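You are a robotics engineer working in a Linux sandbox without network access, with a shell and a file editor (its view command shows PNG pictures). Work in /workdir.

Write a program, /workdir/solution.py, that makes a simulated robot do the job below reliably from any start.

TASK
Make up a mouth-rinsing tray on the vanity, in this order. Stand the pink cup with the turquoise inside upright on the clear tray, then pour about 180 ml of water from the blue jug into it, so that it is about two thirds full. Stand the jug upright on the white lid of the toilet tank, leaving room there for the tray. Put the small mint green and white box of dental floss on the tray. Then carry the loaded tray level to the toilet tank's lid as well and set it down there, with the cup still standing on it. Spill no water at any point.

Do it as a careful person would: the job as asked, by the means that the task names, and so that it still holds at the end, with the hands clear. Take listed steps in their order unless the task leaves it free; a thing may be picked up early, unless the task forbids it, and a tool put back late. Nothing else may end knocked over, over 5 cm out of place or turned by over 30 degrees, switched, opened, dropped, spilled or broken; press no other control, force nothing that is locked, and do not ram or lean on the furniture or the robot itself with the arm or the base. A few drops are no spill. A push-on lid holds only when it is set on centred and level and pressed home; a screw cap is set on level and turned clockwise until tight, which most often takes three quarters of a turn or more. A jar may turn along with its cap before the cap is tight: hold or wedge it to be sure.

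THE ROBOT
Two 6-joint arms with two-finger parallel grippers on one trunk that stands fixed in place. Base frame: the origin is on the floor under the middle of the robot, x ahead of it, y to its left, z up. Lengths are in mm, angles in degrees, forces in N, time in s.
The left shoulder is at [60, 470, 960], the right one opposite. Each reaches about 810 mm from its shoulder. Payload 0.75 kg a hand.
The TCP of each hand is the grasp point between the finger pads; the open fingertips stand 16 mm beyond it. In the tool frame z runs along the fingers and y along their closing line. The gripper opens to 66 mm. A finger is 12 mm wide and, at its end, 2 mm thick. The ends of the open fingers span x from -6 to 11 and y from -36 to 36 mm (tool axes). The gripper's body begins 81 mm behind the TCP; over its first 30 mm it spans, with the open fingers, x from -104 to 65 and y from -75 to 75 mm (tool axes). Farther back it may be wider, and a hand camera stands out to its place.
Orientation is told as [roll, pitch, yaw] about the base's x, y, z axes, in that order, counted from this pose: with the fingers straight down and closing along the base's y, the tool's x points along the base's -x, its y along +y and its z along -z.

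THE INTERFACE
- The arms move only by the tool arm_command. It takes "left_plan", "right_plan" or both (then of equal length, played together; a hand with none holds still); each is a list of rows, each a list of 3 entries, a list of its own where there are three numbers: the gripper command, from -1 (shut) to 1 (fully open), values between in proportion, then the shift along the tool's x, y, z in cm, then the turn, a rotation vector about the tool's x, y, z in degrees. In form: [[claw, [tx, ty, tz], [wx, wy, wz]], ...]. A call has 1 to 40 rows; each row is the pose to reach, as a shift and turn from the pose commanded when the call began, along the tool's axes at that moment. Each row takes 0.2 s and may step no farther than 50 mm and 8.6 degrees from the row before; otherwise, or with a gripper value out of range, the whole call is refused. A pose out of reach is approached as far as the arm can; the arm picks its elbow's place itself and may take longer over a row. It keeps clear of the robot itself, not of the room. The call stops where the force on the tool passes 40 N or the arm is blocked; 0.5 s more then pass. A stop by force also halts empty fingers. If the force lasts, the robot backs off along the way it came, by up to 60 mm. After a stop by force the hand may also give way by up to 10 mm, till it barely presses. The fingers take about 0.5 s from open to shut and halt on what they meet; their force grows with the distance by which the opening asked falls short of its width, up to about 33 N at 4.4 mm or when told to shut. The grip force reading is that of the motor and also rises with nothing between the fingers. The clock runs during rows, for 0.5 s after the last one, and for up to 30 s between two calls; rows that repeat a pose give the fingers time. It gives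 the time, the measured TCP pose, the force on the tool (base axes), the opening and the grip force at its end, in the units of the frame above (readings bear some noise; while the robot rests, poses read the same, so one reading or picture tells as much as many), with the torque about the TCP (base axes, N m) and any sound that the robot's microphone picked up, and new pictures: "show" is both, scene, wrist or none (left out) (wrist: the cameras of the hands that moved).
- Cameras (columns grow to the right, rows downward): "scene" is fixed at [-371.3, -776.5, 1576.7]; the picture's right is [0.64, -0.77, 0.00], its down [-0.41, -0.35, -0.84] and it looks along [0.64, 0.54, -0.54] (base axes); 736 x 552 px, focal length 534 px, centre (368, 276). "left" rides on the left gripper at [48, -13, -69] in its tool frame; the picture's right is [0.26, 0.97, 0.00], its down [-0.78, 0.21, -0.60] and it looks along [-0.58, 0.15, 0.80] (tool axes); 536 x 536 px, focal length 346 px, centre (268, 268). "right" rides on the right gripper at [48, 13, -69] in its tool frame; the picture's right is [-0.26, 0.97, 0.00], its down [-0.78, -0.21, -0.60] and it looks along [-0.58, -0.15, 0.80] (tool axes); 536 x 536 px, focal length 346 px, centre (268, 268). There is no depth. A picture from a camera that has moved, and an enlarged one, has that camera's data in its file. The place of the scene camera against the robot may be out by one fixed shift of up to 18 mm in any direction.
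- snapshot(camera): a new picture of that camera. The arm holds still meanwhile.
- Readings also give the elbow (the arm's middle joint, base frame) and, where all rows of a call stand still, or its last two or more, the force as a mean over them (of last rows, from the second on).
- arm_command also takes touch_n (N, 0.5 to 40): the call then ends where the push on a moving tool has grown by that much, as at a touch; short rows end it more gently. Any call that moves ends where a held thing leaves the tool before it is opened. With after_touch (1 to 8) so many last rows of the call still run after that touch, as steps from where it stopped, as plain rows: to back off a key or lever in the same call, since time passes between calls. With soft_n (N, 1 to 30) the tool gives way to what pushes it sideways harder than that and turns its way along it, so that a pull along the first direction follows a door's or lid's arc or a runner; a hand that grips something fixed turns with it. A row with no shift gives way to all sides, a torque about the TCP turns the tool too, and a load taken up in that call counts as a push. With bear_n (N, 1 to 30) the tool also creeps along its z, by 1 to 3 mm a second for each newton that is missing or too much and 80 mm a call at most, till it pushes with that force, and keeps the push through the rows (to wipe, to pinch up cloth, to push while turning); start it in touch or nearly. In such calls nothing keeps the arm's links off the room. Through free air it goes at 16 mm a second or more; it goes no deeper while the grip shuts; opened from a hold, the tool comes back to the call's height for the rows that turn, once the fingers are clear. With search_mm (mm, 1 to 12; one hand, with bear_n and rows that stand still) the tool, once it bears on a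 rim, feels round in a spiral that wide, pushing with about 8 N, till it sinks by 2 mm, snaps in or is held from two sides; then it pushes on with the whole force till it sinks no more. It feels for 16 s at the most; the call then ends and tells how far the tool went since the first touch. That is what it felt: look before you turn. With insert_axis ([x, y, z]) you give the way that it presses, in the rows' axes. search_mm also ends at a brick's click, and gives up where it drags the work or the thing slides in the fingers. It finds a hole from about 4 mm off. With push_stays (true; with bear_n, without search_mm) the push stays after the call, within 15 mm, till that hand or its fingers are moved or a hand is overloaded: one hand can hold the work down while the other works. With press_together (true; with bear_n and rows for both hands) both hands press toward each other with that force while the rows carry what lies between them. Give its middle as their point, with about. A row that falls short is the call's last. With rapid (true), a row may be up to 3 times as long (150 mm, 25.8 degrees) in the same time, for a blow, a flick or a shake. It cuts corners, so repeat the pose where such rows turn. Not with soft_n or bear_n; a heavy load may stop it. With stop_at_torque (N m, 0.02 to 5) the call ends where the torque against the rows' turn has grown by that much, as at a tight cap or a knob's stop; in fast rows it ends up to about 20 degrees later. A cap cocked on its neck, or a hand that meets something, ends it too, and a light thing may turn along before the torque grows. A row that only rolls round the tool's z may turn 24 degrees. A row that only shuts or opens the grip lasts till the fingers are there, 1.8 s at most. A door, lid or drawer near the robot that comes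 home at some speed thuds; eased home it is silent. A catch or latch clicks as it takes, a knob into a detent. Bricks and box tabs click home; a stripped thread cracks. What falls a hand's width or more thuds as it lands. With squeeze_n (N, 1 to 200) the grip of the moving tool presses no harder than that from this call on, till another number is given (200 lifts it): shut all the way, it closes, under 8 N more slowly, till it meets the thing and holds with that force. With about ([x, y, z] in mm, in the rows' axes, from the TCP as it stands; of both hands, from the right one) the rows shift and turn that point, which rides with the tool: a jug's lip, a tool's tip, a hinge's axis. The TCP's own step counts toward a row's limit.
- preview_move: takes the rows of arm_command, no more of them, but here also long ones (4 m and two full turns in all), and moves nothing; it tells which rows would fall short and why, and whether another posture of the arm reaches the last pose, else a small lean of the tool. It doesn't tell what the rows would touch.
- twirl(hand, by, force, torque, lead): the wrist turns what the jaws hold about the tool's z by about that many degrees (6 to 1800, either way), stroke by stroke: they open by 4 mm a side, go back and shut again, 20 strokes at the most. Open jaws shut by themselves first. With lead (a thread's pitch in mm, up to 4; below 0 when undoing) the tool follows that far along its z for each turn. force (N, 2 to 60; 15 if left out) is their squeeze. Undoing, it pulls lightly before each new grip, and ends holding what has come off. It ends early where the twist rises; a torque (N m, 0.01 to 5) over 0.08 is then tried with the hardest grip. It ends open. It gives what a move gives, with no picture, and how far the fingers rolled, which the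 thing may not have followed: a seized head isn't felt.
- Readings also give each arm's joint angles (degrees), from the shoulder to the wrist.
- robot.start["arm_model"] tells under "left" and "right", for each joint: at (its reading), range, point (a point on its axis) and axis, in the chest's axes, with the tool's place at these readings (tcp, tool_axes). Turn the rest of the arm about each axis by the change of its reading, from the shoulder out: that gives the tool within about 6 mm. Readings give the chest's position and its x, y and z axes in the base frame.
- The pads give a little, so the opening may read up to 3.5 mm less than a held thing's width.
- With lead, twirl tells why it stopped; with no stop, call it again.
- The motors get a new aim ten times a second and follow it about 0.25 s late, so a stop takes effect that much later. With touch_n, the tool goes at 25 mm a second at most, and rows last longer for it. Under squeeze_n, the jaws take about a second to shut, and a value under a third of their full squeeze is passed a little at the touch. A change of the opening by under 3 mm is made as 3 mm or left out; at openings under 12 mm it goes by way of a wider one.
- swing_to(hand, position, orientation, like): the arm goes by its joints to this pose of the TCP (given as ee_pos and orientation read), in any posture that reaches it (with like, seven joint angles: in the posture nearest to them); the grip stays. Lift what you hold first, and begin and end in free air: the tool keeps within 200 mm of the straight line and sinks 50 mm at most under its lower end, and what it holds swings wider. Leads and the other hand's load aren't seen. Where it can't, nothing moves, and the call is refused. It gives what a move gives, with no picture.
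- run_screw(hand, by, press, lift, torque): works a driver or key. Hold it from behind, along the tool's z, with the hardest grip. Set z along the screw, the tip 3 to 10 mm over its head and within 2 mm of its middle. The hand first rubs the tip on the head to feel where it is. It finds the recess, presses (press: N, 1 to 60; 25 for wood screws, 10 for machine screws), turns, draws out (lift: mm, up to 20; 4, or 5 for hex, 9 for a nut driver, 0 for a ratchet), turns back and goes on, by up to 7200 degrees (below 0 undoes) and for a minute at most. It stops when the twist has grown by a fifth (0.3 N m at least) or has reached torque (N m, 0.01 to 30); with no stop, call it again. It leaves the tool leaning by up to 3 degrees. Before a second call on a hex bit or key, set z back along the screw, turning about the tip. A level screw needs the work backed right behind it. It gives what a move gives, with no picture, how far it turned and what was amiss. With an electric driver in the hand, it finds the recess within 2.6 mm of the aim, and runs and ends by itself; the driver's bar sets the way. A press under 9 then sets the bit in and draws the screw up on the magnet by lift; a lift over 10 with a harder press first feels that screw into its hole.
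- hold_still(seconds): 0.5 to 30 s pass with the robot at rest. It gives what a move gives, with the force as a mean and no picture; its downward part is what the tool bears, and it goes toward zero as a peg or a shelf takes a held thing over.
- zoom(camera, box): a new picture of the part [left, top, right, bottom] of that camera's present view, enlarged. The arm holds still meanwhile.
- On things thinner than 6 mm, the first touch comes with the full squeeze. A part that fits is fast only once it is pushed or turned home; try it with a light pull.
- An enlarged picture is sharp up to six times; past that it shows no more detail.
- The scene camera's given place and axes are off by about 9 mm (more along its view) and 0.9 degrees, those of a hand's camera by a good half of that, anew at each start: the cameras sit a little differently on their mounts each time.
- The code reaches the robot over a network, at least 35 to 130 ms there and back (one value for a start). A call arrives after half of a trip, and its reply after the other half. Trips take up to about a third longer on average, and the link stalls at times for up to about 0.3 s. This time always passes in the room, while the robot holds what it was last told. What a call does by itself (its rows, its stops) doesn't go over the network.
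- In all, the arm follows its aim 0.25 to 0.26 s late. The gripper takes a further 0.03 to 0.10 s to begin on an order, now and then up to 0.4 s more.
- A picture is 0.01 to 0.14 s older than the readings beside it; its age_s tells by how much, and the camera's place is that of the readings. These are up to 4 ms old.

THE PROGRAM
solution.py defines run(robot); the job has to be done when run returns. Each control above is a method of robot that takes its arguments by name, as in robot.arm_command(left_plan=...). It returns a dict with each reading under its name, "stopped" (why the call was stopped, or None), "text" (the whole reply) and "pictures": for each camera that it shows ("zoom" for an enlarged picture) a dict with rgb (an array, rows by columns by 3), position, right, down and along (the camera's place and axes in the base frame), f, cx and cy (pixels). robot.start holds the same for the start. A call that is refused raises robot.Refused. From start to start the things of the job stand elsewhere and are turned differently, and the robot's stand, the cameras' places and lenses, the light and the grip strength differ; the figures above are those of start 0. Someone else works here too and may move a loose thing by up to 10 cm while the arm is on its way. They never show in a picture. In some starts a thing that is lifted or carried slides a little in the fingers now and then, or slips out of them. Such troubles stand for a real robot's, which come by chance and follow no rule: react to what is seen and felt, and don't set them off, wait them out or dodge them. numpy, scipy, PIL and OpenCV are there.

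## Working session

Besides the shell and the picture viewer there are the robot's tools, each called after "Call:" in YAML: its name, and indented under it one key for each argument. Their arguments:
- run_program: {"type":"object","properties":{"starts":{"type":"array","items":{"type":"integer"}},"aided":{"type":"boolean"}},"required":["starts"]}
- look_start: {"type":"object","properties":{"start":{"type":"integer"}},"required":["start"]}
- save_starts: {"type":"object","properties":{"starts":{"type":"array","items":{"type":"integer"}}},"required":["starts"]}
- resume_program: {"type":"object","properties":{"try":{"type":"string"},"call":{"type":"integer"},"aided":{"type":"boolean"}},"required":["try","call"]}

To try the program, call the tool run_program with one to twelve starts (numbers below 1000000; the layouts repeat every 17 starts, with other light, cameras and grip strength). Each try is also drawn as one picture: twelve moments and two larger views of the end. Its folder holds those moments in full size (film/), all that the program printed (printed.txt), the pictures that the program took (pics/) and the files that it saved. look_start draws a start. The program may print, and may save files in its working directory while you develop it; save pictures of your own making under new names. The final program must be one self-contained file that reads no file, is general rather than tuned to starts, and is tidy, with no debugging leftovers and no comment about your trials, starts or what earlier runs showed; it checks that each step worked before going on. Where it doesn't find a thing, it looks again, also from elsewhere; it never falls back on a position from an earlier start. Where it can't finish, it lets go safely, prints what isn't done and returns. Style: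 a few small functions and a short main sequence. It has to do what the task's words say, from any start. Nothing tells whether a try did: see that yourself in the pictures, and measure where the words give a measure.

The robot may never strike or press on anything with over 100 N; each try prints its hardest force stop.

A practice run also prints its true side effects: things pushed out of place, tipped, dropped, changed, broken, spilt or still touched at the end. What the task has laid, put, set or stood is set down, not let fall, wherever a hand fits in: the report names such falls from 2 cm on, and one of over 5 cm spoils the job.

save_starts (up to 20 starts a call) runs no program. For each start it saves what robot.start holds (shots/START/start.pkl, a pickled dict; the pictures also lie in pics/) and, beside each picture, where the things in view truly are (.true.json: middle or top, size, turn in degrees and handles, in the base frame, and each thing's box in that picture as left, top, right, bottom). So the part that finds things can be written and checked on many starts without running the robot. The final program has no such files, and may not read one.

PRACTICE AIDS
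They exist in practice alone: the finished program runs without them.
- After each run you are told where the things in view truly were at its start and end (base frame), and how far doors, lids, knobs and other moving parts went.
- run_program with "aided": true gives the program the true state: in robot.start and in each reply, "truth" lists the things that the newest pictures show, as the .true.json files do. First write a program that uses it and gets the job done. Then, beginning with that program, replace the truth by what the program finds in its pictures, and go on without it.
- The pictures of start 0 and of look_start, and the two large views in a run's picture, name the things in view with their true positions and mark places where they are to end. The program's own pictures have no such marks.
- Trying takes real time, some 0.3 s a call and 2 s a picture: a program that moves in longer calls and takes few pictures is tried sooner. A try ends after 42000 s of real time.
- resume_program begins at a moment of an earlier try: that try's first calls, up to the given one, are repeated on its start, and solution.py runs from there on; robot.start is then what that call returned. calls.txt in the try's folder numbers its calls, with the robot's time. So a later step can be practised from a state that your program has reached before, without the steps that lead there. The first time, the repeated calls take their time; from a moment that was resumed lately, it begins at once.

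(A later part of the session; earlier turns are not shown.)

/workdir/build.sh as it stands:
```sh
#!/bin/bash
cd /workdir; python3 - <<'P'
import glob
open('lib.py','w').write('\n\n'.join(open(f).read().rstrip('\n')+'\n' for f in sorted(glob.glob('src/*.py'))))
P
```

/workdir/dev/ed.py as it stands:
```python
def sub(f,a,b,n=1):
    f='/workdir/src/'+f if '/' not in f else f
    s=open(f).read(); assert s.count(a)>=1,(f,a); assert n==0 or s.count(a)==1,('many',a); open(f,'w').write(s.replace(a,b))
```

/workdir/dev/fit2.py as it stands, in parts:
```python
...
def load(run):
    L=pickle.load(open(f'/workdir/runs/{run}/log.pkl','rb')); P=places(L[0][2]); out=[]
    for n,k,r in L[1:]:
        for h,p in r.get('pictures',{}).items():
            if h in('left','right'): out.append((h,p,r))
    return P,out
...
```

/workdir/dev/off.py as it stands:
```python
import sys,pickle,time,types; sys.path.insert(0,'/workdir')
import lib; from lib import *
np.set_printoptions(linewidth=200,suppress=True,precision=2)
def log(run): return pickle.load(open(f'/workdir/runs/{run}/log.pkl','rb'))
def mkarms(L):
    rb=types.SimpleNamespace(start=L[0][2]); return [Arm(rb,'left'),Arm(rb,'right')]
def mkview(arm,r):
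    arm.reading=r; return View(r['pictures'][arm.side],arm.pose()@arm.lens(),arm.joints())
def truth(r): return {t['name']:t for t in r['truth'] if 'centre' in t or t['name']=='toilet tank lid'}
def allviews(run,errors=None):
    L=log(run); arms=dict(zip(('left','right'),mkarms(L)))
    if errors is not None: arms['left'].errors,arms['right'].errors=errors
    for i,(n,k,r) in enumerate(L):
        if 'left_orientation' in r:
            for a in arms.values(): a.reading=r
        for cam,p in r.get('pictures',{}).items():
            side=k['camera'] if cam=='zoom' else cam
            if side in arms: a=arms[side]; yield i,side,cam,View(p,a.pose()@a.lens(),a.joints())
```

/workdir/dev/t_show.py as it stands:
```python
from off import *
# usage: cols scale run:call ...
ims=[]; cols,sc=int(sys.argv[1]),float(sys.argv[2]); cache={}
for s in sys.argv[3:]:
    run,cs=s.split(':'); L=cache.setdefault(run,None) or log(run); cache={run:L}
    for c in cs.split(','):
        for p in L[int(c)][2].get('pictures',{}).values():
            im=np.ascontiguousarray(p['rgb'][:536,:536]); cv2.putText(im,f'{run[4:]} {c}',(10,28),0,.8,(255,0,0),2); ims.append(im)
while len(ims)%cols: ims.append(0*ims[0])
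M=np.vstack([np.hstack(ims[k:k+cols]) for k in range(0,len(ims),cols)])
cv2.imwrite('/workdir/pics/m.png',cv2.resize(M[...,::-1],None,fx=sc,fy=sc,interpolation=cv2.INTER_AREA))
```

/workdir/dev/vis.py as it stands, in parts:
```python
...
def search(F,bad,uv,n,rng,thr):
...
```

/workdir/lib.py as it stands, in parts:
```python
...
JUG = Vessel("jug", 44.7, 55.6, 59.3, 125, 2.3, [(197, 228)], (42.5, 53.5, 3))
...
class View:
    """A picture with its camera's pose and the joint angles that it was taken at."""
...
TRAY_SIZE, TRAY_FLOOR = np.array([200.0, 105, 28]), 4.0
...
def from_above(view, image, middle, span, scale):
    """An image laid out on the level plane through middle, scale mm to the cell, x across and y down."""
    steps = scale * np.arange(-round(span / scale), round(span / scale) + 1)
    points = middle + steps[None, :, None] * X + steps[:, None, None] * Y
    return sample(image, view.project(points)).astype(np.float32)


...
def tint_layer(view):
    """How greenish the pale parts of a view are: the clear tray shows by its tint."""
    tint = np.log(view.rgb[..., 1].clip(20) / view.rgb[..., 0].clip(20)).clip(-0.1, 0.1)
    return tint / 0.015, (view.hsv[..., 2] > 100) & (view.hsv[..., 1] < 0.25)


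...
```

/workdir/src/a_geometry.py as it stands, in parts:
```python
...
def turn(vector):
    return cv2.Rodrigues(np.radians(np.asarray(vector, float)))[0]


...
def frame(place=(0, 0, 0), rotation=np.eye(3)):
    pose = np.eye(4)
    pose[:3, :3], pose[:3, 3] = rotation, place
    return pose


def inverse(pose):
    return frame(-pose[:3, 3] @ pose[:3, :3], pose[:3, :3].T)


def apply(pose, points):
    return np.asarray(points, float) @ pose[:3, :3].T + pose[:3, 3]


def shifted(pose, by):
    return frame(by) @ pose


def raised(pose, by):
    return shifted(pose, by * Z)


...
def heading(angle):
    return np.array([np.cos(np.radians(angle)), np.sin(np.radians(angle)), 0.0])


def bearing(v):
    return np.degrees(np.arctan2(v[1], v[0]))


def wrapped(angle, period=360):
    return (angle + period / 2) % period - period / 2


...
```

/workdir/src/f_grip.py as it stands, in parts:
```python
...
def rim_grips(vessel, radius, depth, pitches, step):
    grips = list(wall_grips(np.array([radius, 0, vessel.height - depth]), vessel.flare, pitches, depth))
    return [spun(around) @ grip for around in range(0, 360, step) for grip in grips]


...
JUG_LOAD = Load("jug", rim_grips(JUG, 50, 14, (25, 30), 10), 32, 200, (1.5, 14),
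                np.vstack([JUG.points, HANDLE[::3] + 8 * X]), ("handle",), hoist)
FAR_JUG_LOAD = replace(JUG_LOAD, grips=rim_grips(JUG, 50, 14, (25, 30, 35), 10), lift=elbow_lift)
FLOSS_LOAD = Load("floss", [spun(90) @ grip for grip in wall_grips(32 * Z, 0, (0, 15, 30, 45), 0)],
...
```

```bash
cd /workdir && python3 - <<'P'
import sys; sys.path.insert(0,'dev')
from ed import sub
sub('f_grip.py','''replace(JUG_LOAD, grips=rim_grips(JUG, 50, 14, (25, 30, 35), 10), lift=elbow_lift)''','''replace(JUG_LOAD, lift=elbow_lift)''')
P
./build.sh; cd dev; python3 study7.py | grep FETCH; sed -n '36,200p' ../runs/018_start20/notes.txt | cut -c1-170 | grep -v "lower\|refit"
```

```text
12 | FETCH left p30 at79 c7 q[47.17 53.67] S 11.7 11.7 11.2 11.2 | to [496.   9.] hb -140 | right p30 at164 c14 q[41.48 64.28] S 11.1 11.2 10.1 9.9 9.9 9.8 9.9 9.7 9.8 10.0 10.2 | stow p30 c5 t0 q[46.57 66.84] t5
14 | FETCH left p25 at-177 c14 q[37.04 70.78] S 10.6 10.7 10.9 10.8 | to [491.   9.] hb 94 | right p25 at170 c13 q[42.79 60.29] S 11.2 11.2 10.3 9.7 9.7 10.3 10.3 10.1 10.1 10.3 10.5 | stow p25 c17 t0 q[40.15 77.46] t5
15 | FETCH left p30 at-163 c11 q[40.93 65.3 ] S 11.1 11.2 11.5 11.5 | to [541.   9.] hb -94 | right p30 at160 c2 q[49.52 49.23] S 11.8 11.9 10.8 9.6 9.5 10.4 10.5 10.4 10.5 10.8 11.0 | stow p30 c5 t0 q[46.58 66.81] t3
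[115 331s] pour {'cup': 0.0, 'jug': np.float64(355.25239539602296)} 52.5751281752695 70.84109898112862
[118 340s] level cup 69.25 0.144 0.017
[118 340s] water 177.59002369364092
[118 340s] STEP stow_jug real 897s
[137 398s] note jug [ 646.  -658.5  720. ] 96 err [1.1 2.5 0. ] yaw 1 tilt 0
[137 398s] STEP add_floss real 1040s
[140 411s] approach floss 0.0 [-0.8  1.4  0. ]
[145 421s] width 17.1
[151 441s] tray score 0.18330893
[151 441s] tray score 0.2745143
[151 441s] note tray [296.1 -47.8 780. ] 0 err [ 0.1 -1.8  0. ] yaw -1 tilt 0
[170 494s] note floss [236.3 -51.5 780. ] -90 err [ 1.3 -1.5 -4. ] yaw -0 tilt 0
[170 494s] STEP carry_tray real 1260s
[177 520s] tray score 0.19233285
[177 520s] tray score 0.135327
[177 520s] note tray [307.1  66.7 780. ] 52 err [ 11.1 112.7   0. ] yaw 51 tilt 0
[184 540s] tray score 0.21763492
[184 540s] tray score 0.13714288
[184 540s] note tray [307.6  71.4 780. ] 44 err [ 11.6 117.4   0. ] yaw 43 tilt 0
[184 540s] note cup [330.3 -36.7 780. ] 122 err [ 1.3  2.3 -4. ] yaw 11 tilt 0
[186 548s] approach tray 26.80595711854727 None
[191 563s] tray score 0.24369605
[191 563s] tray score 0.2159153
[191 563s] note tray [266.5  97.4 780. ] -86 err [-29.5 143.4   0. ] yaw -87 tilt 0
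[196 583s] note cup [330.1 -37.2 780. ] 122 err [ 1.1  1.8 -4. ] yaw 11 tilt 0
[199 594s] approach tray 14.106044260566364 None
[204 609s] tray score 0.28988174
[204 609s] tray score 0.20526166
[204 609s] note tray [280.7 120.  780. ] -57 err [-15.3 166.    0. ] yaw -58 tilt 0
[209 629s] note cup [329.8 -37.1 780. ] 122 err [ 0.8  1.9 -4. ] yaw 11 tilt 0
[212 641s] approach tray 14.106044260566364 None
[217 657s] tray score 0.28615955
[217 657s] tray score 0.18079253
[217 657s] note tray [289.5 113.6 780. ] -60 err [ -6.5 159.6   0. ] yaw -61 tilt 0
[223 680s] note cup [330.2 -37.1 780. ] 122 err [ 1.2  1.9 -4. ] yaw 11 tilt 0
[223 680s] Trouble: the tray is not where it was seen
[223 680s] STEP recover real 1575s
[228 695s] tray score 0.2680846
[228 695s] tray score 0.17554836
[228 695s] note tray [286.8 120.1 780. ] -56 err [ -9.2 166.1   0. ] yaw -57 tilt 0
[234 723s] note cup [330.6 -37.3 780. ] 122 err [ 1.6  1.7 -4. ] yaw 11 tilt 0
[239 741s] note floss [236.7 -49.8 780. ] -90 err [ 1.7  0.2 -4. ] yaw -0 tilt 0
[247 766s] note jug [ 645.9 -658.7  720. ] 96 err [1.1 2.2 0. ] yaw 1 tilt 0
[247 766s] STEP stand_cup real 1713s
[250 781s] approach cup 6.960963026248521 [-1.1  0.6  0. ]
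[256 791s] width 2.8
[263 804s] tray score 0.19231765
[263 804s] tray score 0.12218931
[263 804s] note tray [508.5  -1.9 780. ] 6 err [212.5  44.1   0. ] yaw 5 tilt 0
[264 812s] Trouble: no way to carry the cup
[264 812s] STEP recover real 1857s
[281 850s] tray score 0.19968009
[281 850s] tray score 0.1352081
[281 850s] note tray [509.7 -41.9 780. ] 0 err [213.7   4.1   0. ] yaw -1 tilt 0
[287 881s] note cup [329.7 -39.7 780. ] 122 err [ 0.7  1.3 -4. ] yaw 13 tilt 0
[292 899s] note floss [236.7 -50.1 780. ] -90 err [ 1.7  0.9 -4. ] yaw 0 tilt 0
[300 924s] note jug [ 646.  -658.7  720. ] 96 err [1.2 2.2 0. ] yaw 1 tilt 0
[300 924s] STEP stand_cup real 2051s
[301 932s] Trouble: no way to take the cup
[301 932s] Traceback (most recent call last):
  File "/workdir/dev/wrap.py", line 45, in main
    try: lib.run(rb)
         ~~~~~~~^^^^
  File "/workdir/runs/018_start20/lib.py", line 1352, in run
    in_order = attempt(robot, undone(room)[0][0] if in_order else recover, room)
  File "/workdir/dev/wrap.py", line 37, in tried
    if fails[0]>=limit: raise SystemError('dev limit')
                        ^^^^^^^^^^^^^^^^^^^^^^^^^^^^^^
SystemError: dev limit
```

```bash
cd /workdir/dev; grep snapshot ../runs/018_start20/calls.txt | awk '$1>140 && $1<230{printf "%s ",$1}'; python3 t_show.py 4 0.62 018_start20:149,151,175,177,182,184,189,191
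```

```text
148 151 168 170 174 177 179 182 184 186 188 191 193 196 199 201 204 206 209 212 214 217 219 223 225 228 
```

View /workdir/pics/m.png

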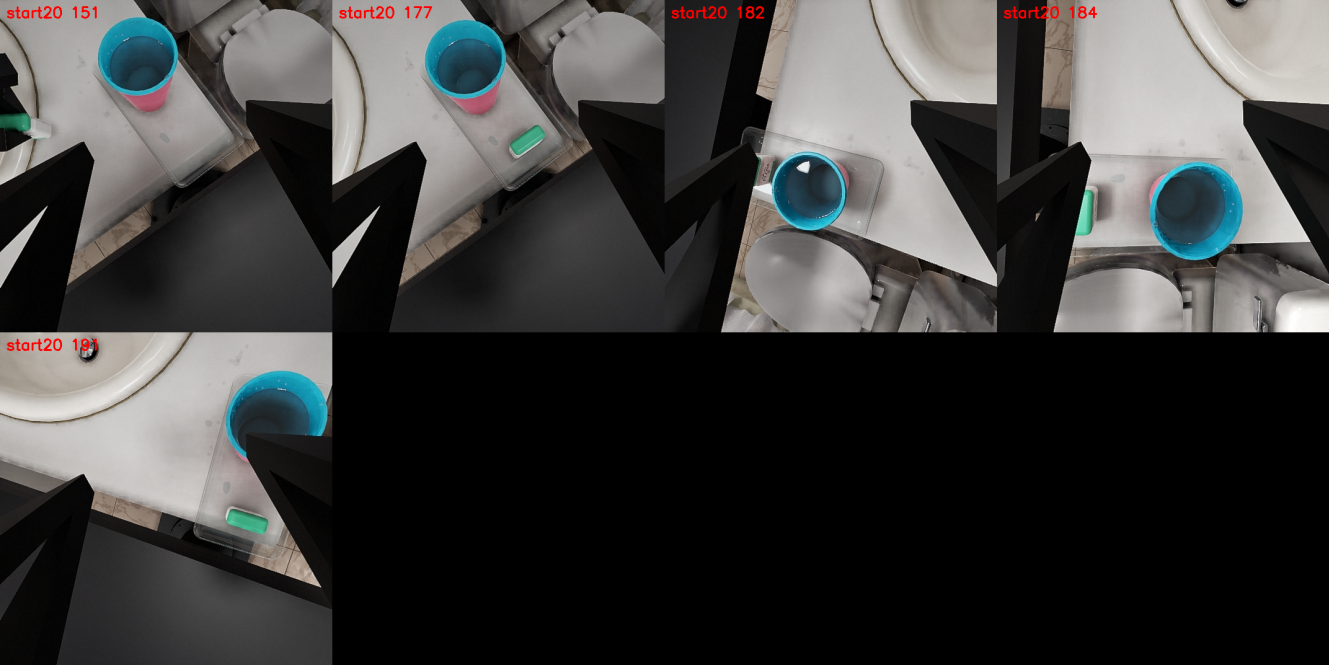

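```bash
cd /workdir/dev; cat rec.py; ls -la ../runs/01[678]*/log.pkl ../runs/013*/log.pkl; ls ../runs/018_start20; df -h /workdir | tail -1; free -g | head -2; grep -h -B2 "note tray" ../runs/01[3678]*/notes.txt | grep -v "^--" | cut -c1-110 | paste - - - | awk '{print $1,$5,$10,$0}' | cut -c1-30,110-220 | head -60
```

```text
import pickle,sys,numpy as np
np.set_printoptions(linewidth=200,suppress=True,precision=1)
class Rec:
    def __init__(s,robot):
        s.r=robot; s.start=robot.start; s.Refused=robot.Refused; s.log=[('start',{},robot.start)]; s.last=robot.start; s.extra={}
    def __getattr__(s,name):
        def f(**k):
            if name=='arm_command' and 'show' not in k: pass
            r=getattr(s.r,name)(**k); s.log.append((name,k,r))
            if r.get('stopped'): print('STOP',r['stopped'])
            if 'clock' in r: s.last=r
            return r
        return f
    def n(s): return len(s.log)-1
    def save(s): pickle.dump(s.log,open('log.pkl','wb')); pickle.dump(s.extra,open('extra.pkl','wb'))
def truth(r): return {t['name']:t for t in r['truth'] if 'centre' in t or t['name']=='toilet tank lid'}
-rw-r--r-- 1 agent agent  4347101 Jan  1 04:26 ../runs/013_start2/log.pkl
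-rw-r--r-- 1 agent agent 50414416 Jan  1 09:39 ../runs/016_start2/log.pkl
-rw-r--r-- 1 agent agent 53670720 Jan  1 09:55 ../runs/017_start12/log.pkl
-rw-r--r-- 1 agent agent 42313611 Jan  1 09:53 ../runs/017_start15/log.pkl
-rw-r--r-- 1 agent agent 80682558 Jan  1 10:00 ../runs/017_start20/log.pkl
-rw-r--r-- 1 agent agent 80702730 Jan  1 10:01 ../runs/017_start7/log.pkl
-rw-r--r-- 1 agent agent 29229513 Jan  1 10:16 ../runs/018_start12/log.pkl
-rw-r--r-- 1 agent agent 29187824 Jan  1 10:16 ../runs/018_start13/log.pkl
-rw-r--r-- 1 agent agent 29247129 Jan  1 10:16 ../runs/018_start15/log.pkl
-rw-r--r-- 1 agent agent 79250776 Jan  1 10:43 ../runs/018_start20/log.pkl
-rw-r--r-- 1 agent agent 60966214 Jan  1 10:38 ../runs/018_start22/log.pkl
-rw-r--r-- 1 agent agent 78120113 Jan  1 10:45 ../runs/018_start7/log.pkl
__pycache__
calls.txt
extra.pkl
film
film.png
lib.py
log.pkl
notes.txt
pics
printed.txt
solution.py
/dev/vda        252G  3.2G   78G   4% /
               total        used        free      shared  buff/cache   available
Mem:               3           0           3           0           0           3
[43 0.26021808 0.27070653 [43  [290.6 -46.3 780. ] 12 err [0.6 0.7 0. ] yaw -0 tilt 0
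[60 0.2729931 0.2512066 [60 170.6 -46.3 780. ] 12 err [0.6 0.7 0. ] yaw -0 tilt 0
[151 0.2205896 0.33875608 [151ay [291.  -46.2 780. ] 11 err [1.  0.8 0. ] yaw -1 tilt 0
[177 0.19658653 0.25556913 [17tray [291.4 -46.2 780. ] 12 err [1.4 0.8 0. ] yaw -0 tilt 0
[44 0.46692988 0.49243924 [44  [341.8  13.8 780. ] 0 err [ 8.8 -6.2  0. ] yaw 0 tilt 0
[62 0.4867771 0.46870416 [62 2341.8  14.6 780. ] 0 err [ 8.8 -5.4  0. ] yaw 0 tilt 0
[123 0.3021958 0.34944075 [123ay [343.   15.3 780. ] 0 err [10.  -4.7  0. ] yaw 0 tilt 0
[43 0.4276565 0.38736445 [43 1385.   28.8 780. ] 0 err [ 5.  -1.2  0. ] yaw 0 tilt 0
[61 0.4123847 0.41517484 [61 1385.8  28.4 780. ] 0 err [ 5.8 -1.6  0. ] yaw 0 tilt 0
[44 0.2957917 0.32667527 [44 1296.2 -44.6 780. ] 2 err [0.2 1.4 0. ] yaw 1 tilt 0
[63 0.29613847 0.32661656 [63  [295.8 -47.  780. ] 0 err [-0.2 -1.   0. ] yaw -1 tilt 0
[124 0.20930152 0.21113402 [12tray [295.8 -46.6 780. ] 0 err [-0.2 -0.6  0. ] yaw -1 tilt 0
[181 0.18191762 0.21111885 [18tray [296.2 -46.2 780. ] 0 err [ 0.2 -0.2  0. ] yaw -1 tilt 0
[43 0.5019469 0.43477345 [43 1334.6  26.8 780. ] 0 err [ 4.6 -3.2  0. ] yaw 0 tilt 0
[62 0.39874575 0.43644395 [62  [334.6  28.4 780. ] 0 err [ 4.6 -1.6  0. ] yaw 0 tilt 0
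[123 0.34545463 0.3552541 [123ay [333.8  28.4 780. ] 0 err [ 3.8 -1.6  0. ] yaw 0 tilt 0
[183 0.34120804 0.35109133 [18tray [333.8  28.4 780. ] 0 err [ 3.8 -1.6  0. ] yaw 0 tilt 0
[44 0.46003062 0.4659213 [44 1342.6  13.8 780. ] 0 err [ 9.6 -6.2  0. ] yaw -0 tilt 0
[62 0.46741182 0.47552118 [62  [341.4  14.6 780. ] 0 err [ 8.4 -5.4  0. ] yaw 0 tilt 0
[45 0.45827112 0.4039508 [45 1376.6 -19.2 780. ] 0 err [-3.4  0.8  0. ] yaw 0 tilt 0
[62 0.4796293 0.43575054 [62 1376.2 -19.2 780. ] 0 err [-3.8  0.8  0. ] yaw 0 tilt 0
[43 0.42057648 0.38239068 [43  [384.6  28.8 780. ] 0 err [ 4.6 -1.2  0. ] yaw 0 tilt 0
[60 0.41467634 0.42509654 [60  [384.6  28.4 780. ] 0 err [ 4.6 -1.6  0. ] yaw 0 tilt 0
[44 0.29001224 0.30248454 [44  [296.2 -44.6 780. ] 2 err [0.2 1.4 0. ] yaw 1 tilt 0
[63 0.29905447 0.33973202 [63  [296.5 -44.2 780. ] 2 err [0.5 1.8 0. ] yaw 1 tilt 0
[151 0.18330893 0.2745143 [151ay [296.1 -47.8 780. ] 0 err [ 0.1 -1.8  0. ] yaw -1 tilt 0
[177 0.19233285 0.135327 [177  [307.1  66.7 780. ] 52 err [ 11.1 112.7   0. ] yaw 51 tilt 0
[184 0.21763492 0.13714288 [18tray [307.6  71.4 780. ] 44 err [ 11.6 117.4   0. ] yaw 43 tilt 0
[191 0.24369605 0.2159153 [191ay [266.5  97.4 780. ] -86 err [-29.5 143.4   0. ] yaw -87 tilt 0
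[204 0.28988174 0.20526166 [20tray [280.7 120.  780. ] -57 err [-15.3 166.    0. ] yaw -58 tilt 0
[217 0.28615955 0.18079253 [21tray [289.5 113.6 780. ] -60 err [ -6.5 159.6   0. ] yaw -61 tilt 0
[228 0.2680846 0.17554836 [228ay [286.8 120.1 780. ] -56 err [ -9.2 166.1   0. ] yaw -57 tilt 0
[263 0.19231765 0.12218931 [26tray [508.5  -1.9 780. ] 6 err [212.5  44.1   0. ] yaw 5 tilt 0
[281 0.19968009 0.1352081 [281ay [509.7 -41.9 780. ] 0 err [213.7   4.1   0. ] yaw -1 tilt 0
[42 0.46167472 0.43769753 [42  [328.2 -22.  780. ] 0 err [-1.8 -2.   0. ] yaw 0 tilt 0
[60 0.3552305 0.3548767 [60 188.2 -22.  780. ] 0 err [-1.8 -2.   0. ] yaw 0 tilt 0
[147 0.28869966 0.30051365 [14tray [328.2 -22.  780. ] 0 err [-1.8 -2.   0. ] yaw 0 tilt 0
[172 0.28403765 0.3093909 [172ay [328.2 -21.2 780. ] 0 err [-1.8 -1.2  0. ] yaw 0 tilt 0
[193 0.29109523 0.31514665 [19tray [328.5 -23.4 780. ] 0 err [-1.5 -2.4  0. ] yaw -1 tilt 0
[219 0.3066185 0.33919188 [219ay [328.5 -23.4 780. ] 0 err [-1.5 -2.4  0. ] yaw -1 tilt 0
[43 0.49005306 0.43136263 [43  [333.8  26.8 780. ] 0 err [ 3.8 -3.2  0. ] yaw 0 tilt 0
[62 0.38933966 0.43879178 [62  [334.6  28.  780. ] 0 err [ 4.6 -2.   0. ] yaw 0 tilt 0
[121 0.13432314 0.11869857 [12tray [397.5  75.6 780. ] 86 err [67.5 41.6  0. ] yaw 89 tilt 0
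[128 0.13739736 0.10604209 [12tray [328.6 124.4 780. ] 2 err [-1.4 90.4  0. ] yaw 5 tilt 0
[135 0.18528737 0.12221367 [13tray [318.5 126.9 780. ] 1 err [-11.5  92.9   0. ] yaw 4 tilt 0
[189 0.1811851 0.1466376 [189  [317.9 103.6 780. ] -6 err [-24.1  95.6   0. ] yaw -1 tilt 0
```

```bash
cd /workdir/dev; cat > mk_trayset.py <<'P'
from off import *
import re,glob,os
out=[]
for d in sorted(glob.glob('/workdir/runs/*/notes.txt')):
    run=d.split('/')[-2]
    if int(run[:3])<16 or not os.path.exists(f'/workdir/runs/{run}/extra.pkl'): continue
    notes=[(int(l[1:].split()[0]),l) for l in open(d) if re.match(r'\[\d+ \d+s\] note tray',l)]
    if not notes: continue
    err=pickle.load(open(f'/workdir/runs/{run}/extra.pkl','rb'))['errors']
    V=list(allviews(run,err)); L=log(run); off=None
    for n,l in notes:
        vs=[v for v in V if v[0]<=n][-2:]
        T=[truth(L[v[0]][2]) for v in vs]; t=[x['clear tray'] for x in T if 'clear tray' in x]
        if not t or t[-1]['foot_top_z'][0]<770: continue
        t=t[-1]; P=frame([*t['centre'][:2],780],turn(t['yaw']*Z))
        e=np.array(re.search(r'err \[(.*?)\]',l).group(1).split(),float)
        if off is None: off=e
        pics=[(L[v[0]][2]['pictures'][v[1]],v[3].camera) for v in vs]
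        out.append((run,n,pics,shifted(P,off),np.linalg.norm(e-off)))
    del V,L
pickle.dump(out,open('state/trayset.pkl','wb')); print(len(out))
P
python3 mk_trayset.py; cat > t_tray.py <<'P'
from off import *
S=pickle.load(open('state/trayset.pkl','rb')); ims=[]
for k in map(int,sys.argv[1:]):
    run,n,pics,P,e=S[k]; row=[]
    for p,c in pics:
        v=View(p,c); m=raised(P,28)[:3,3]
        rgb=np.stack([from_above(v,v.rgb[...,c],m,150,.9) for c in range(3)],-1)
        t,u=tint_layer(v); T=from_above(v,t*u,m,150,.9)
        g=np.log(v.hsv[...,2].clip(20)); D=from_above(v,cv2.GaussianBlur(g,(0,0),.7)-cv2.GaussianBlur(g,(0,0),3),m,150,.9)
        row+=[rgb,np.dstack([128+T*40]*3),np.dstack([128+D*3000]*3)]
    ims.append(np.hstack(row)[50:-50].clip(0,255).astype(np.uint8)); print(k,run,n)
cv2.imwrite('/workdir/pics/m.png',np.vstack(ims)[...,::-1])
P
python3 - <<'P'
import pickle
for k,s in enumerate(pickle.load(open('/workdir/dev/state/trayset.pkl','rb'))): print(k,s[0],s[1],round(s[4]),end=' | ')
P
python3 t_tray.py 0 3 23 26 35
```

```text
46
0 016_start2 43 0 | 1 016_start2 60 0 | 2 016_start2 151 0 | 3 016_start2 177 1 | 4 017_start12 44 0 | 5 017_start12 62 1 | 6 017_start12 123 2 | 7 017_start15 43 0 | 8 017_start15 61 1 | 9 017_start20 44 0 | 10 017_start20 63 2 | 11 017_start20 124 2 | 12 017_start20 181 2 | 13 017_start7 43 0 | 14 017_start7 62 2 | 15 017_start7 123 2 | 16 017_start7 183 2 | 17 018_start12 44 0 | 18 018_start12 62 1 | 19 018_start13 45 0 | 20 018_start13 62 0 | 21 018_start15 43 0 | 22 018_start15 60 0 | 23 018_start20 44 0 | 24 018_start20 63 1 | 25 018_start20 151 3 | 26 018_start20 177 112 | 27 018_start20 184 117 | 28 018_start20 191 145 | 29 018_start20 204 165 | 30 018_start20 217 158 | 31 018_start20 228 165 | 32 018_start20 263 217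 | 33 018_start20 281 214 | 34 018_start22 42 0 | 35 018_start22 60 0 | 36 018_start22 147 0 | 37 018_start22 172 1 | 38 018_start22 193 0 | 39 018_start22 219 0 | 40 018_start7 43 0 | 41 018_start7 62 1 | 42 018_start7 121 78 | 43 018_start7 128 94 | 44 018_start7 135 97 | 45 018_start7 189 103 | 0 016_start2 43
3 016_start2 177
23 018_start20 44
26 018_start20 177
35 018_start22 60
```

View /workdir/pics/m.png

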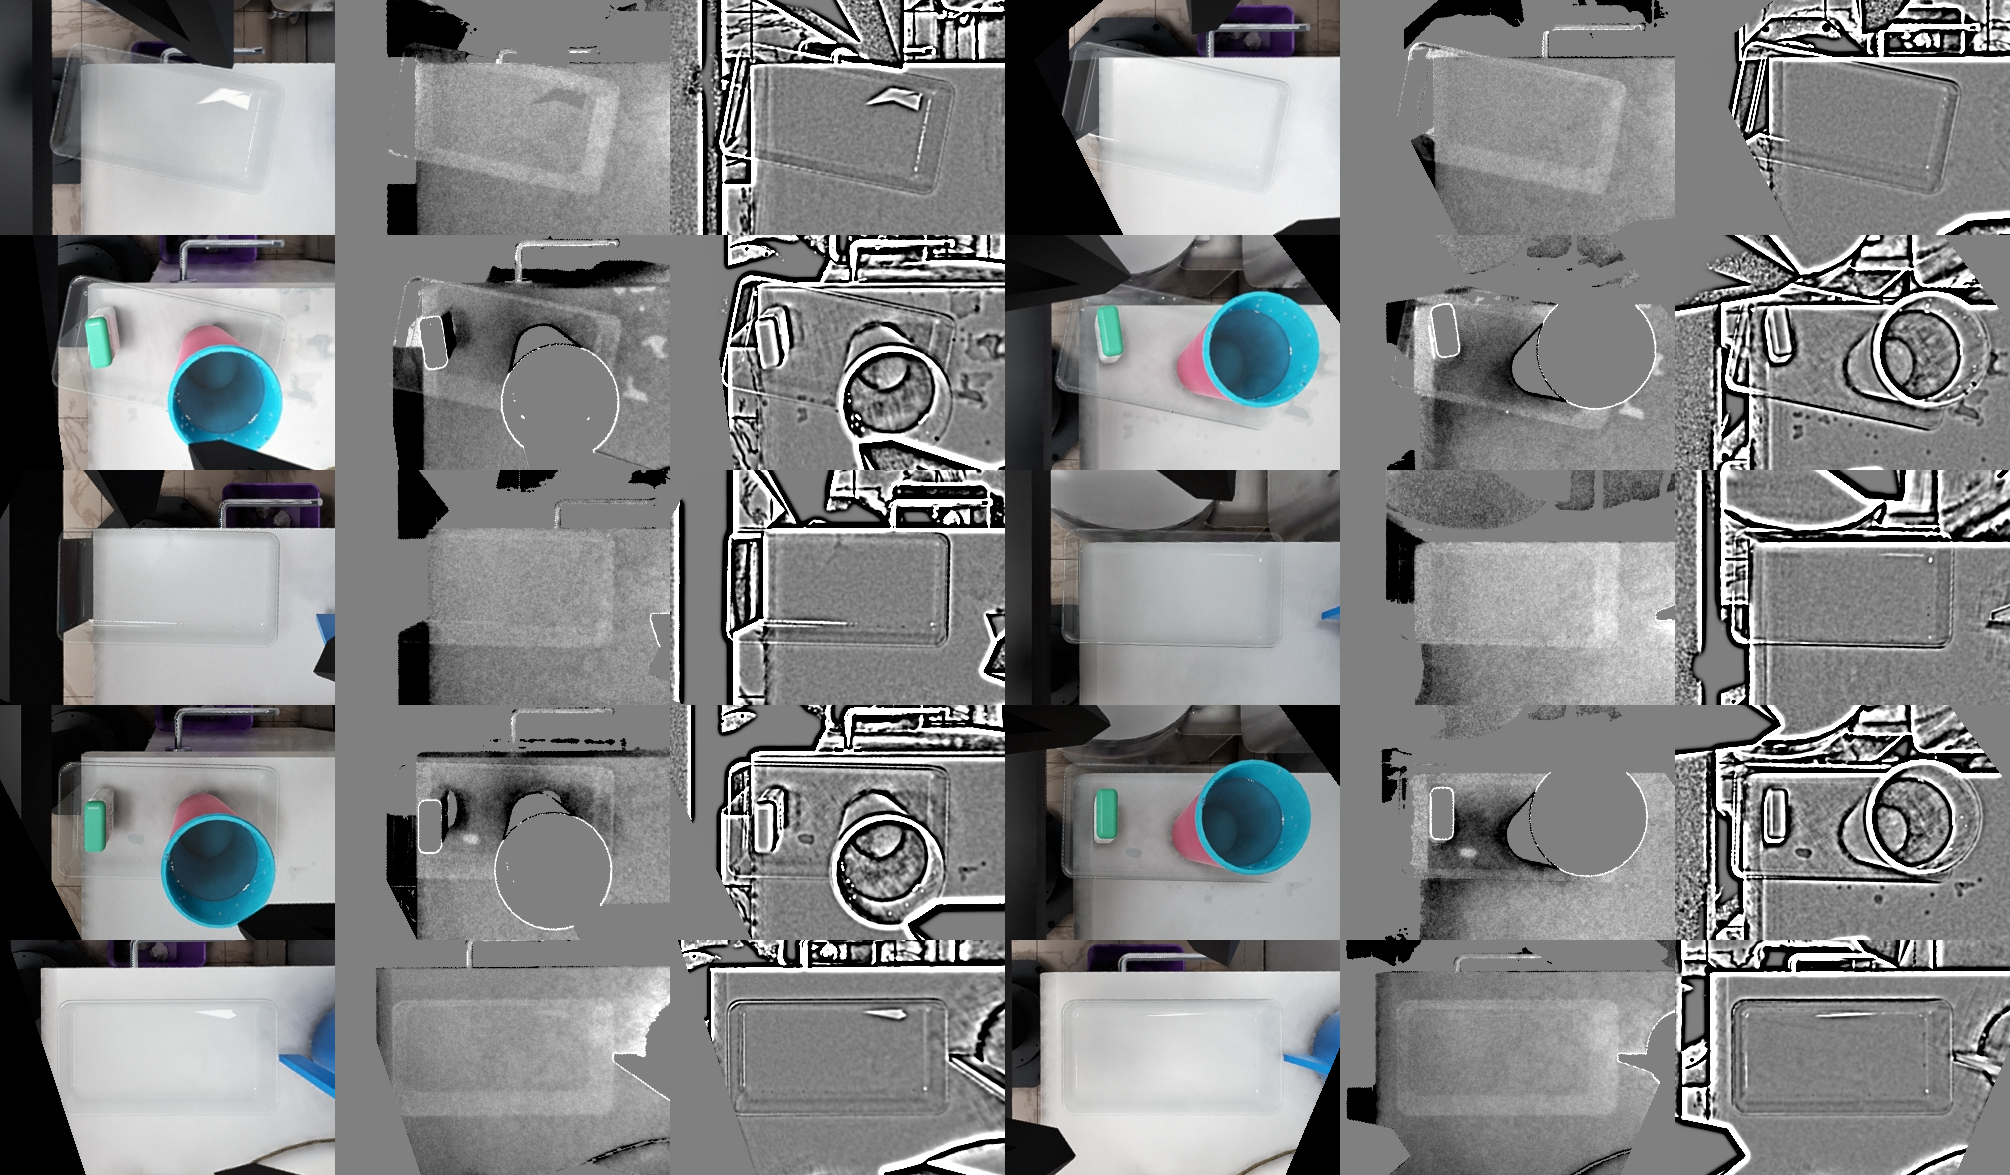

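```bash
cd /workdir/dev; cat > t_tray2.py <<'P'
from off import *
S=pickle.load(open('state/trayset.pkl','rb'))
def field(view,middle,reach,scale,noise,sig):
    g=np.log(view.hsv[...,2].clip(20))
    im=from_above(view,g,middle,reach,scale/2)
    inside=from_above(view,np.ones_like(g),middle,reach,scale/2)
    im=im-cv2.GaussianBlur(im,(0,0),3)
    gy,gx=np.gradient(cv2.GaussianBlur(im,(0,0),.7))
    f=cv2.GaussianBlur(np.dstack([gx*gx-gy*gy,2*gx*gy,gx*gx+gy*gy]),(0,0),sig)
    return (f[...,:2]/(f[...,2:]+noise**2)*cv2.erode(inside,np.ones((13,13)))[...,None])[::2,::2]
def search(views,middle,span,yaws,scale,noise,sig,power,P):
    size=TRAY_SIZE[:2]; reach=round((span+np.hypot(*size)/2+8*scale)/scale)*scale
    F=[field(v,middle,reach,scale,noise,sig) for v in views]; count=len(F[0]); half=np.round((size-2)/2/scale).astype(int)
    I=(np.mgrid[:count,:count]-count//2)*scale; within=np.hypot(*I)<=span
    best={True:(0,None),False:(0,None)}
    for yaw in yaws:
        spin=cv2.getRotationMatrix2D((count//2,count//2),yaw,1)
        A=np.array([cv2.warpAffine(f@heading(2*yaw)[:2].astype(np.float32),spin,(count,count)) for f in F])
        long=cv2.blur((np.maximum(-A,0)**power).mean(0),(int(half[0]*.85)*2+1,1)); short=cv2.blur((np.maximum(A,0)**power).mean(0),(1,int(half[1]*.75)*2+1))
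        sides=np.array([np.roll(long,s*half[1],0) for s in(-1,1)]+[np.roll(short,s*half[0],1) for s in(-1,1)])
        total=within*np.prod(sides+.01,0)**.25
        c=apply(inverse(frame(middle,turn(yaw*Z))),P[:3,3]); near=(np.hypot(I[1]-c[0],I[0]-c[1])<12)&(abs(wrapped(yaw-bearing(P[:,0]),180))<7)
        for t in(True,False):
            m=total*(near==t); r,cc=np.unravel_index(m.argmax(),m.shape)
            if m[r,cc]>best[t][0]: best[t]=m[r,cc],frame(middle,turn(yaw*Z))@frame([I[1][r,cc],I[0][r,cc],0])
    return best
def one(a):
    k,par=a; run,n,pics,P,e=S[k]; views=[View(p,c) for p,c in pics]
    b=search(views,raised(P,28)[:3,3]+[20.3,30.7,0],170,np.arange(-90,90,2.),2.,*par,P)
    d=lambda Q:np.r_[(Q-P)[:2,3],wrapped(bearing(Q[:,0])-bearing(P[:,0]),180)]
    return b[True][0],b[False][0],d(b[True][1]),d(b[False][1])
if __name__=='__main__':
    from multiprocessing import Pool
    pool=Pool(2)
    for par in eval(sys.argv[1]):
        t=time.time(); R=pool.map(one,[(k,par) for k in range(len(S))])
        print(par,'time',round(time.time()-t),'min true',np.sort([r[0] for r in R])[:8],'max false',np.sort([r[1] for r in R])[-4:],'ratio',np.sort([r[0]/r[1] for r in R])[:10])
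        if len(sys.argv)>2:
            for k,r in enumerate(R): print(k,'%.2f %.2f'%r[:2],r[2].round(),r[3].round())
P
python3 t_tray2.py "[(.002,2,2)]" v
```

```text
(0.002, 2, 2) time 11 min true [0.12 0.19 0.19 0.25 0.28 0.34 0.35 0.36] max false [0.53 0.54 0.57 0.57] ratio [0.48 0.67 0.72 0.79 0.82 0.83 0.85 0.85 0.94 0.95]
0 0.52 0.37 [-2. -1.  0.] [  -7. -100.  -10.]
1 0.57 0.40 [-2. -1.  0.] [  -8. -101.  -12.]
2 0.52 0.44 [-4. -1.  0.] [  -8. -111.  -12.]
3 0.47 0.40 [-2. -1.  0.] [ 5. -6. -8.]
4 0.42 0.50 [ 0. -1.  0.] [16. -1.  0.]
5 0.55 0.57 [ 0. -1.  0.] [22. -1.  0.]
6 0.51 0.40 [0. 1. 0.] [-111.  -15.  -86.]
7 0.52 0.49 [-4.  1.  0.] [-30.  -1.   0.]
8 0.51 0.39 [-2. -1.  0.] [-146.   -1.  -90.]
9 0.70 0.53 [-4. -1. -1.] [-2. -1.  7.]
10 0.63 0.47 [-2. -3. -1.] [ -2. -12.   1.]
11 0.42 0.39 [ 0.  1. -1.] [12.  0.  3.]
12 0.43 0.41 [-1. -0.  1.] [27.  1.  1.]
13 0.50 0.47 [-4. -1.  0.] [-28.  -1.   0.]
14 0.51 0.34 [-4. -1.  0.] [ -6. -21.   0.]
15 0.43 0.41 [-4.  1.  0.] [-46.   3.   0.]
16 0.43 0.40 [-4.  1.  0.] [-60.   1.   0.]
17 0.42 0.51 [ 0. -1.  0.] [18. -1.  0.]
18 0.54 0.57 [-2. -1.  0.] [22. -1.  0.]
19 0.43 0.35 [-4.  1.  0.] [-28.   1.   0.]
20 0.50 0.36 [-2. -1.  0.] [18. -1.  0.]
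21 0.53 0.52 [-4. -1.  0.] [-30.  -1.   0.]
22 0.53 0.39 [-2. -1.  0.] [-146.   -1.  -90.]
23 0.71 0.54 [-4. -1. -1.] [-3.  3. -7.]
24 0.63 0.48 [-1. -0.  1.] [-1. -7.  7.]
25 0.60 0.51 [ 0. -1. -1.] [-1. -1. -7.]
26 0.60 0.50 [-2. -1. -1.] [-3. -1. -7.]
27 0.42 0.40 [ 4.  1. -1.] [-32.   1.  -1.]
28 0.36 0.42 [3. 4. 1.] [36.  4.  3.]
29 0.19 0.24 [-9.  2.  1.] [-27. 153. -83.]
30 0.37 0.35 [-4. -1. -1.] [26.  5.  3.]
31 0.36 0.34 [-5. -0. -3.] [-6. -5. -7.]
32 0.12 0.26 [10. -3. -1.] [179.   2. -89.]
33 0.19 0.26 [3. 0. 1.] [ 62. -93.  -1.]
34 0.63 0.47 [-4.  1.  0.] [-19.  -3.   2.]
35 0.59 0.42 [-4. -1.  0.] [ -19. -101.   -4.]
36 0.54 0.44 [-4.  1.  0.] [ 3. -5. -8.]
37 0.54 0.44 [-2.  1.  0.] [ 3. -5. -8.]
38 0.57 0.47 [-2. -5. -1.] [ 3. -4. -7.]
39 0.50 0.42 [-2. -1. -1.] [-0.  6.  7.]
40 0.49 0.49 [-4.  1.  0.] [-26.   1.   0.]
41 0.52 0.35 [-4. -1.  0.] [-22.   1.   0.]
42 0.34 0.32 [ 6. -0. -1.] [-55.  20.  83.]
43 0.25 0.37 [ 3. -5. -5.] [ 39. -40.  73.]
44 0.28 0.35 [-1.  1.  1.] [   1. -124.   -1.]
45 0.35 0.37 [-12.   1.   1.] [-33.   4.  -5.]
```

```bash
cd /workdir/dev; cat > t_tray3.py <<'P'
from off import *
S=pickle.load(open('state/trayset.pkl','rb'))
def fields(view,middle,reach,scale,noise,sig,strong):
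    g=view.hsv[...,2]
    raw=from_above(view,g,middle,reach,scale/2)
    im=raw-cv2.GaussianBlur(raw,(0,0),3)
    gy,gx=np.gradient(cv2.GaussianBlur(im,(0,0),.7))
    f=cv2.GaussianBlur(np.dstack([gx*gx-gy*gy,2*gx*gy,gx*gx+gy*gy]),(0,0),sig)
    coarse=np.hypot(*np.gradient(cv2.GaussianBlur(raw,(0,0),3)))
    line=(f[...,:2]/(f[...,2:]+noise**2)/(1+(coarse[...,None]/strong)**4))[::2,::2]
    t,u=(from_above(view,a,middle,reach,scale) for a in tint_layer(view))
    ty,tx=np.gradient(cv2.GaussianBlur(t,(0,0),1.4)); u=cv2.erode(u,np.ones((7,7)))
    T=np.dstack([tx,ty])*4; T=T/np.hypot(np.linalg.norm(T,axis=2,keepdims=True),1)*u[...,None]
    return np.dstack([line,T]).astype(np.float32)
def search(views,middle,span,yaws,scale,noise,sig,strong,base,floor,P):
    size=TRAY_SIZE[:2]; reach=round((span+np.hypot(*size)/2+8*scale)/scale)*scale
    F=[fields(v,middle,reach,scale,noise,sig,strong) for v in views]; count=len(F[0]); half=np.round((size-[0,1])/2/scale).astype(int)
    I=(np.mgrid[:count,:count]-count//2)*scale; within=np.hypot(*I)<=span
    best={True:(0,None),False:(0,None)}
    for yaw in yaws:
        spin=cv2.getRotationMatrix2D((count//2,count//2),yaw,1)
        A=np.array([cv2.warpAffine(f,spin,(count,count)) for f in F]); sides=[]
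        for k in range(4):
            n=yaw+90*k
            E=(np.maximum(A[...,:2]@heading(2*n)[:2].astype(np.float32),0)**2*(base-A[...,2:]@heading(n)[:2].astype(np.float32))).mean(0)
            l=int(half[1-k%2]*.8)*2+1
            sides.append(np.roll(cv2.blur(E,(l,1) if k%2 else (1,l)),-(1 if k<2 else -1)*half[k%2],1-k%2))
        total=within*np.prod(np.maximum(sides,0)+floor,0)**.25
        c=apply(inverse(frame(middle,turn(yaw*Z))),P[:3,3]); near=(np.hypot(I[1]-c[0],I[0]-c[1])<12)&(abs(wrapped(yaw-bearing(P[:,0]),180))<10)
        for t in(True,False):
            m=total*(near==t); r,cc=np.unravel_index(m.argmax(),m.shape)
            if m[r,cc]>best[t][0]: best[t]=m[r,cc],frame(middle,turn(yaw*Z))@frame([I[1][r,cc],I[0][r,cc],0])
    return best
def one(a):
    k,par=a; run,n,pics,P,e=S[k]; views=[View(p,c) for p,c in pics]
    b=search(views,raised(P,28)[:3,3]+[20.3,30.7,0],170,np.arange(-90,90,2.),2.,*par,P)
    d=lambda Q:np.r_[(Q-P)[:2,3],wrapped(bearing(Q[:,0])-bearing(P[:,0]),180)]
    return b[True][0],b[False][0],d(b[True][1]),d(b[False][1])
if __name__=='__main__':
    from multiprocessing import Pool
    pool=Pool(2); K=[k for k in range(len(S)) if k not in(27,28,29,30,31,32,33,43,44,45)] if len(sys.argv)<3 else range(len(S))
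    for par in eval(sys.argv[1]):
        t=time.time(); R=pool.map(one,[(k,par) for k in K])
        print(par,'min true',np.sort([r[0] for r in R])[:6],'max false',np.sort([r[1] for r in R])[-3:],'ratio',np.sort([r[0]/r[1] for r in R])[:8])
        if len(sys.argv)>2:
            for k,r in enumerate(R): print(k,'%.2f %.2f'%r[:2],r[2].round(),r[3].round(),end=' | ' if k%2==0 else '\n')
P
python3 t_tray3.py "[(.35,2,4,.3,.01),(.35,2,2,.3,.01),(.35,2,8,.3,.01),(.35,2,4,.15,.01),(.35,2,4,.6,.01),(.2,2,4,.3,.01),(.6,2,4,.3,.01),(.35,1.3,4,.3,.01),(.35,2,4,.3,.03)]"
```

```text
(0.35, 2, 4, 0.3, 0.01) min true [0.11 0.16 0.17 0.17 0.17 0.23] max false [0.28 0.28 0.3 ] ratio [0.94 1.04 1.1  1.11 1.17 1.18 1.24 1.36]
(0.35, 2, 2, 0.3, 0.01) min true [0.06 0.1  0.1  0.11 0.12 0.13] max false [0.18 0.18 0.21] ratio [0.82 0.91 1.   1.05 1.06 1.1  1.26 1.31]
(0.35, 2, 8, 0.3, 0.01) min true [0.13 0.2  0.21 0.22 0.23 0.28] max false [0.34 0.35 0.35] ratio [1.03 1.06 1.06 1.09 1.13 1.16 1.19 1.26]
(0.35, 2, 4, 0.15, 0.01) min true [0.07 0.12 0.12 0.12 0.13 0.16] max false [0.2  0.21 0.22] ratio [0.9  0.99 1.03 1.19 1.3  1.4  1.42 1.43]
(0.35, 2, 4, 0.6, 0.01) min true [0.18 0.25 0.25 0.26 0.27 0.35] max false [0.42 0.43 0.45] ratio [0.97 1.03 1.07 1.08 1.1  1.1  1.13 1.2 ]
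(0.2, 2, 4, 0.3, 0.01) min true [0.11 0.17 0.17 0.18 0.18 0.24] max false [0.3  0.3  0.32] ratio [0.92 1.04 1.1  1.11 1.18 1.2  1.25 1.33]
(0.6, 2, 4, 0.3, 0.01) min true [0.1  0.14 0.15 0.16 0.16 0.2 ] max false [0.25 0.25 0.26] ratio [0.95 1.05 1.08 1.09 1.11 1.15 1.16 1.31]
(0.35, 1.3, 4, 0.3, 0.01) min true [0.11 0.16 0.17 0.17 0.17 0.22] max false [0.27 0.28 0.29] ratio [0.95 1.04 1.08 1.13 1.17 1.25 1.28 1.38]
(0.35, 2, 4, 0.3, 0.03) min true [0.13 0.19 0.19 0.19 0.2  0.25] max false [0.3  0.3  0.32] ratio [0.94 1.04 1.05 1.06 1.07 1.16 1.21 1.27]
```

```bash
cd /workdir/dev; python3 t_tray3.py "[(.35,2,8,.15,.01)]" v
```

```text
(0.35, 2, 8, 0.15, 0.01) min true [0.05 0.06 0.06 0.06 0.07 0.07] max false [0.25 0.26 0.28] ratio [0.76 0.78 0.78 0.85 0.85 0.96 0.97 1.03]
0 0.21 0.12 [-2. -1.  0.] [  4. -10.  10.] | 1 0.23 0.12 [-4. -1.  0.] [ -5.   6. -10.]
2 0.16 0.15 [-4. -1.  0.] [20.  4.  0.] | 3 0.14 0.14 [-2. -1.  0.] [12.  2.  0.]
4 0.31 0.26 [0. 1. 0.] [18. -1.  0.] | 5 0.35 0.25 [0. 1. 0.] [38.  1.  0.]
6 0.25 0.14 [0. 1. 0.] [30.  1.  0.] | 7 0.37 0.28 [-2. -1.  0.] [-30.  -1.   0.]
8 0.35 0.14 [-2. -1.  0.] [-14.  -1.   0.] | 9 0.21 0.11 [1. 2. 1.] [-3.  3. 11.]
10 0.25 0.13 [ 2. -1. -1.] [-14.  -1.  -1.] | 11 0.16 0.13 [ 0. -1. -1.] [-26.  -1.  -1.]
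12 0.15 0.12 [ 2. -1. -1.] [-26.  -1.  -1.] | 13 0.36 0.16 [-2. -1.  0.] [  1.   2. -10.]
14 0.33 0.16 [0. 1. 0.] [16.  1.  0.] | 15 0.27 0.15 [0. 1. 0.] [  1.  -9. -10.]
16 0.27 0.14 [0. 1. 0.] [  2.  -7. -10.] | 17 0.30 0.23 [0. 1. 0.] [20. -1.  0.]
18 0.33 0.22 [-2. -1.  0.] [38. -1.  0.] | 19 0.27 0.18 [-2.  1.  0.] [-18.   1.   0.]
20 0.38 0.14 [-2. -1.  0.] [  3. -11.  10.] | 21 0.38 0.23 [-2. -1.  0.] [-16.  -1.   0.]
22 0.36 0.15 [ 0. -1.  0.] [ 2. -1. 10.] | 23 0.20 0.11 [-3.  2.  1.] [20.  5. -1.]
24 0.26 0.14 [ 2. -1. -1.] [-14.  -1.  -1.] | 25 0.20 0.13 [ 2. -1. -1.] [-14.  -1.  -1.]
26 0.20 0.12 [ 2. -1. -1.] [18. -1. -1.] | 27 0.10 0.09 [ 0. -1. -1.] [144.  65.  89.]
28 0.08 0.08 [1. 0. 1.] [39.  1.  1.] | 29 0.06 0.07 [2. 1. 3.] [-25. 151. -75.]
30 0.09 0.07 [1. 0. 1.] [-28. 155. -89.] | 31 0.07 0.08 [9. 0. 1.] [17.  1.  1.]
32 0.05 0.07 [ 4.  1. -1.] [164.  53.  89.] | 33 0.10 0.08 [ 0. -1. -1.] [ 50. -47.  89.]
34 0.41 0.17 [0. 1. 0.] [ -1.  -8. -10.] | 35 0.35 0.15 [-2.  1.  0.] [  1. -11. -10.]
36 0.26 0.14 [-2.  1.  0.] [  1. -11. -10.] | 37 0.28 0.16 [-2.  1.  0.] [26.  1.  0.]
38 0.29 0.16 [ 0. -1. -1.] [  0. -13. -11.] | 39 0.26 0.15 [ 0. -1. -1.] [  0. -15.  -1.]
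40 0.34 0.16 [-2.  1.  0.] [ -0.  -4. -10.] | 41 0.34 0.16 [0. 1. 0.] [18.  1.  0.]
42 0.09 0.09 [ 6. -0. -1.] [18. -1. -1.] | 43 0.06 0.07 [ 1. -1. -3.] [122.  29. -87.]
44 0.06 0.08 [-2.  2. -1.] [-58.  31. -87.] | 45 0.07 0.09 [-10.  -1.   5.] [20. -1.  5.]
```

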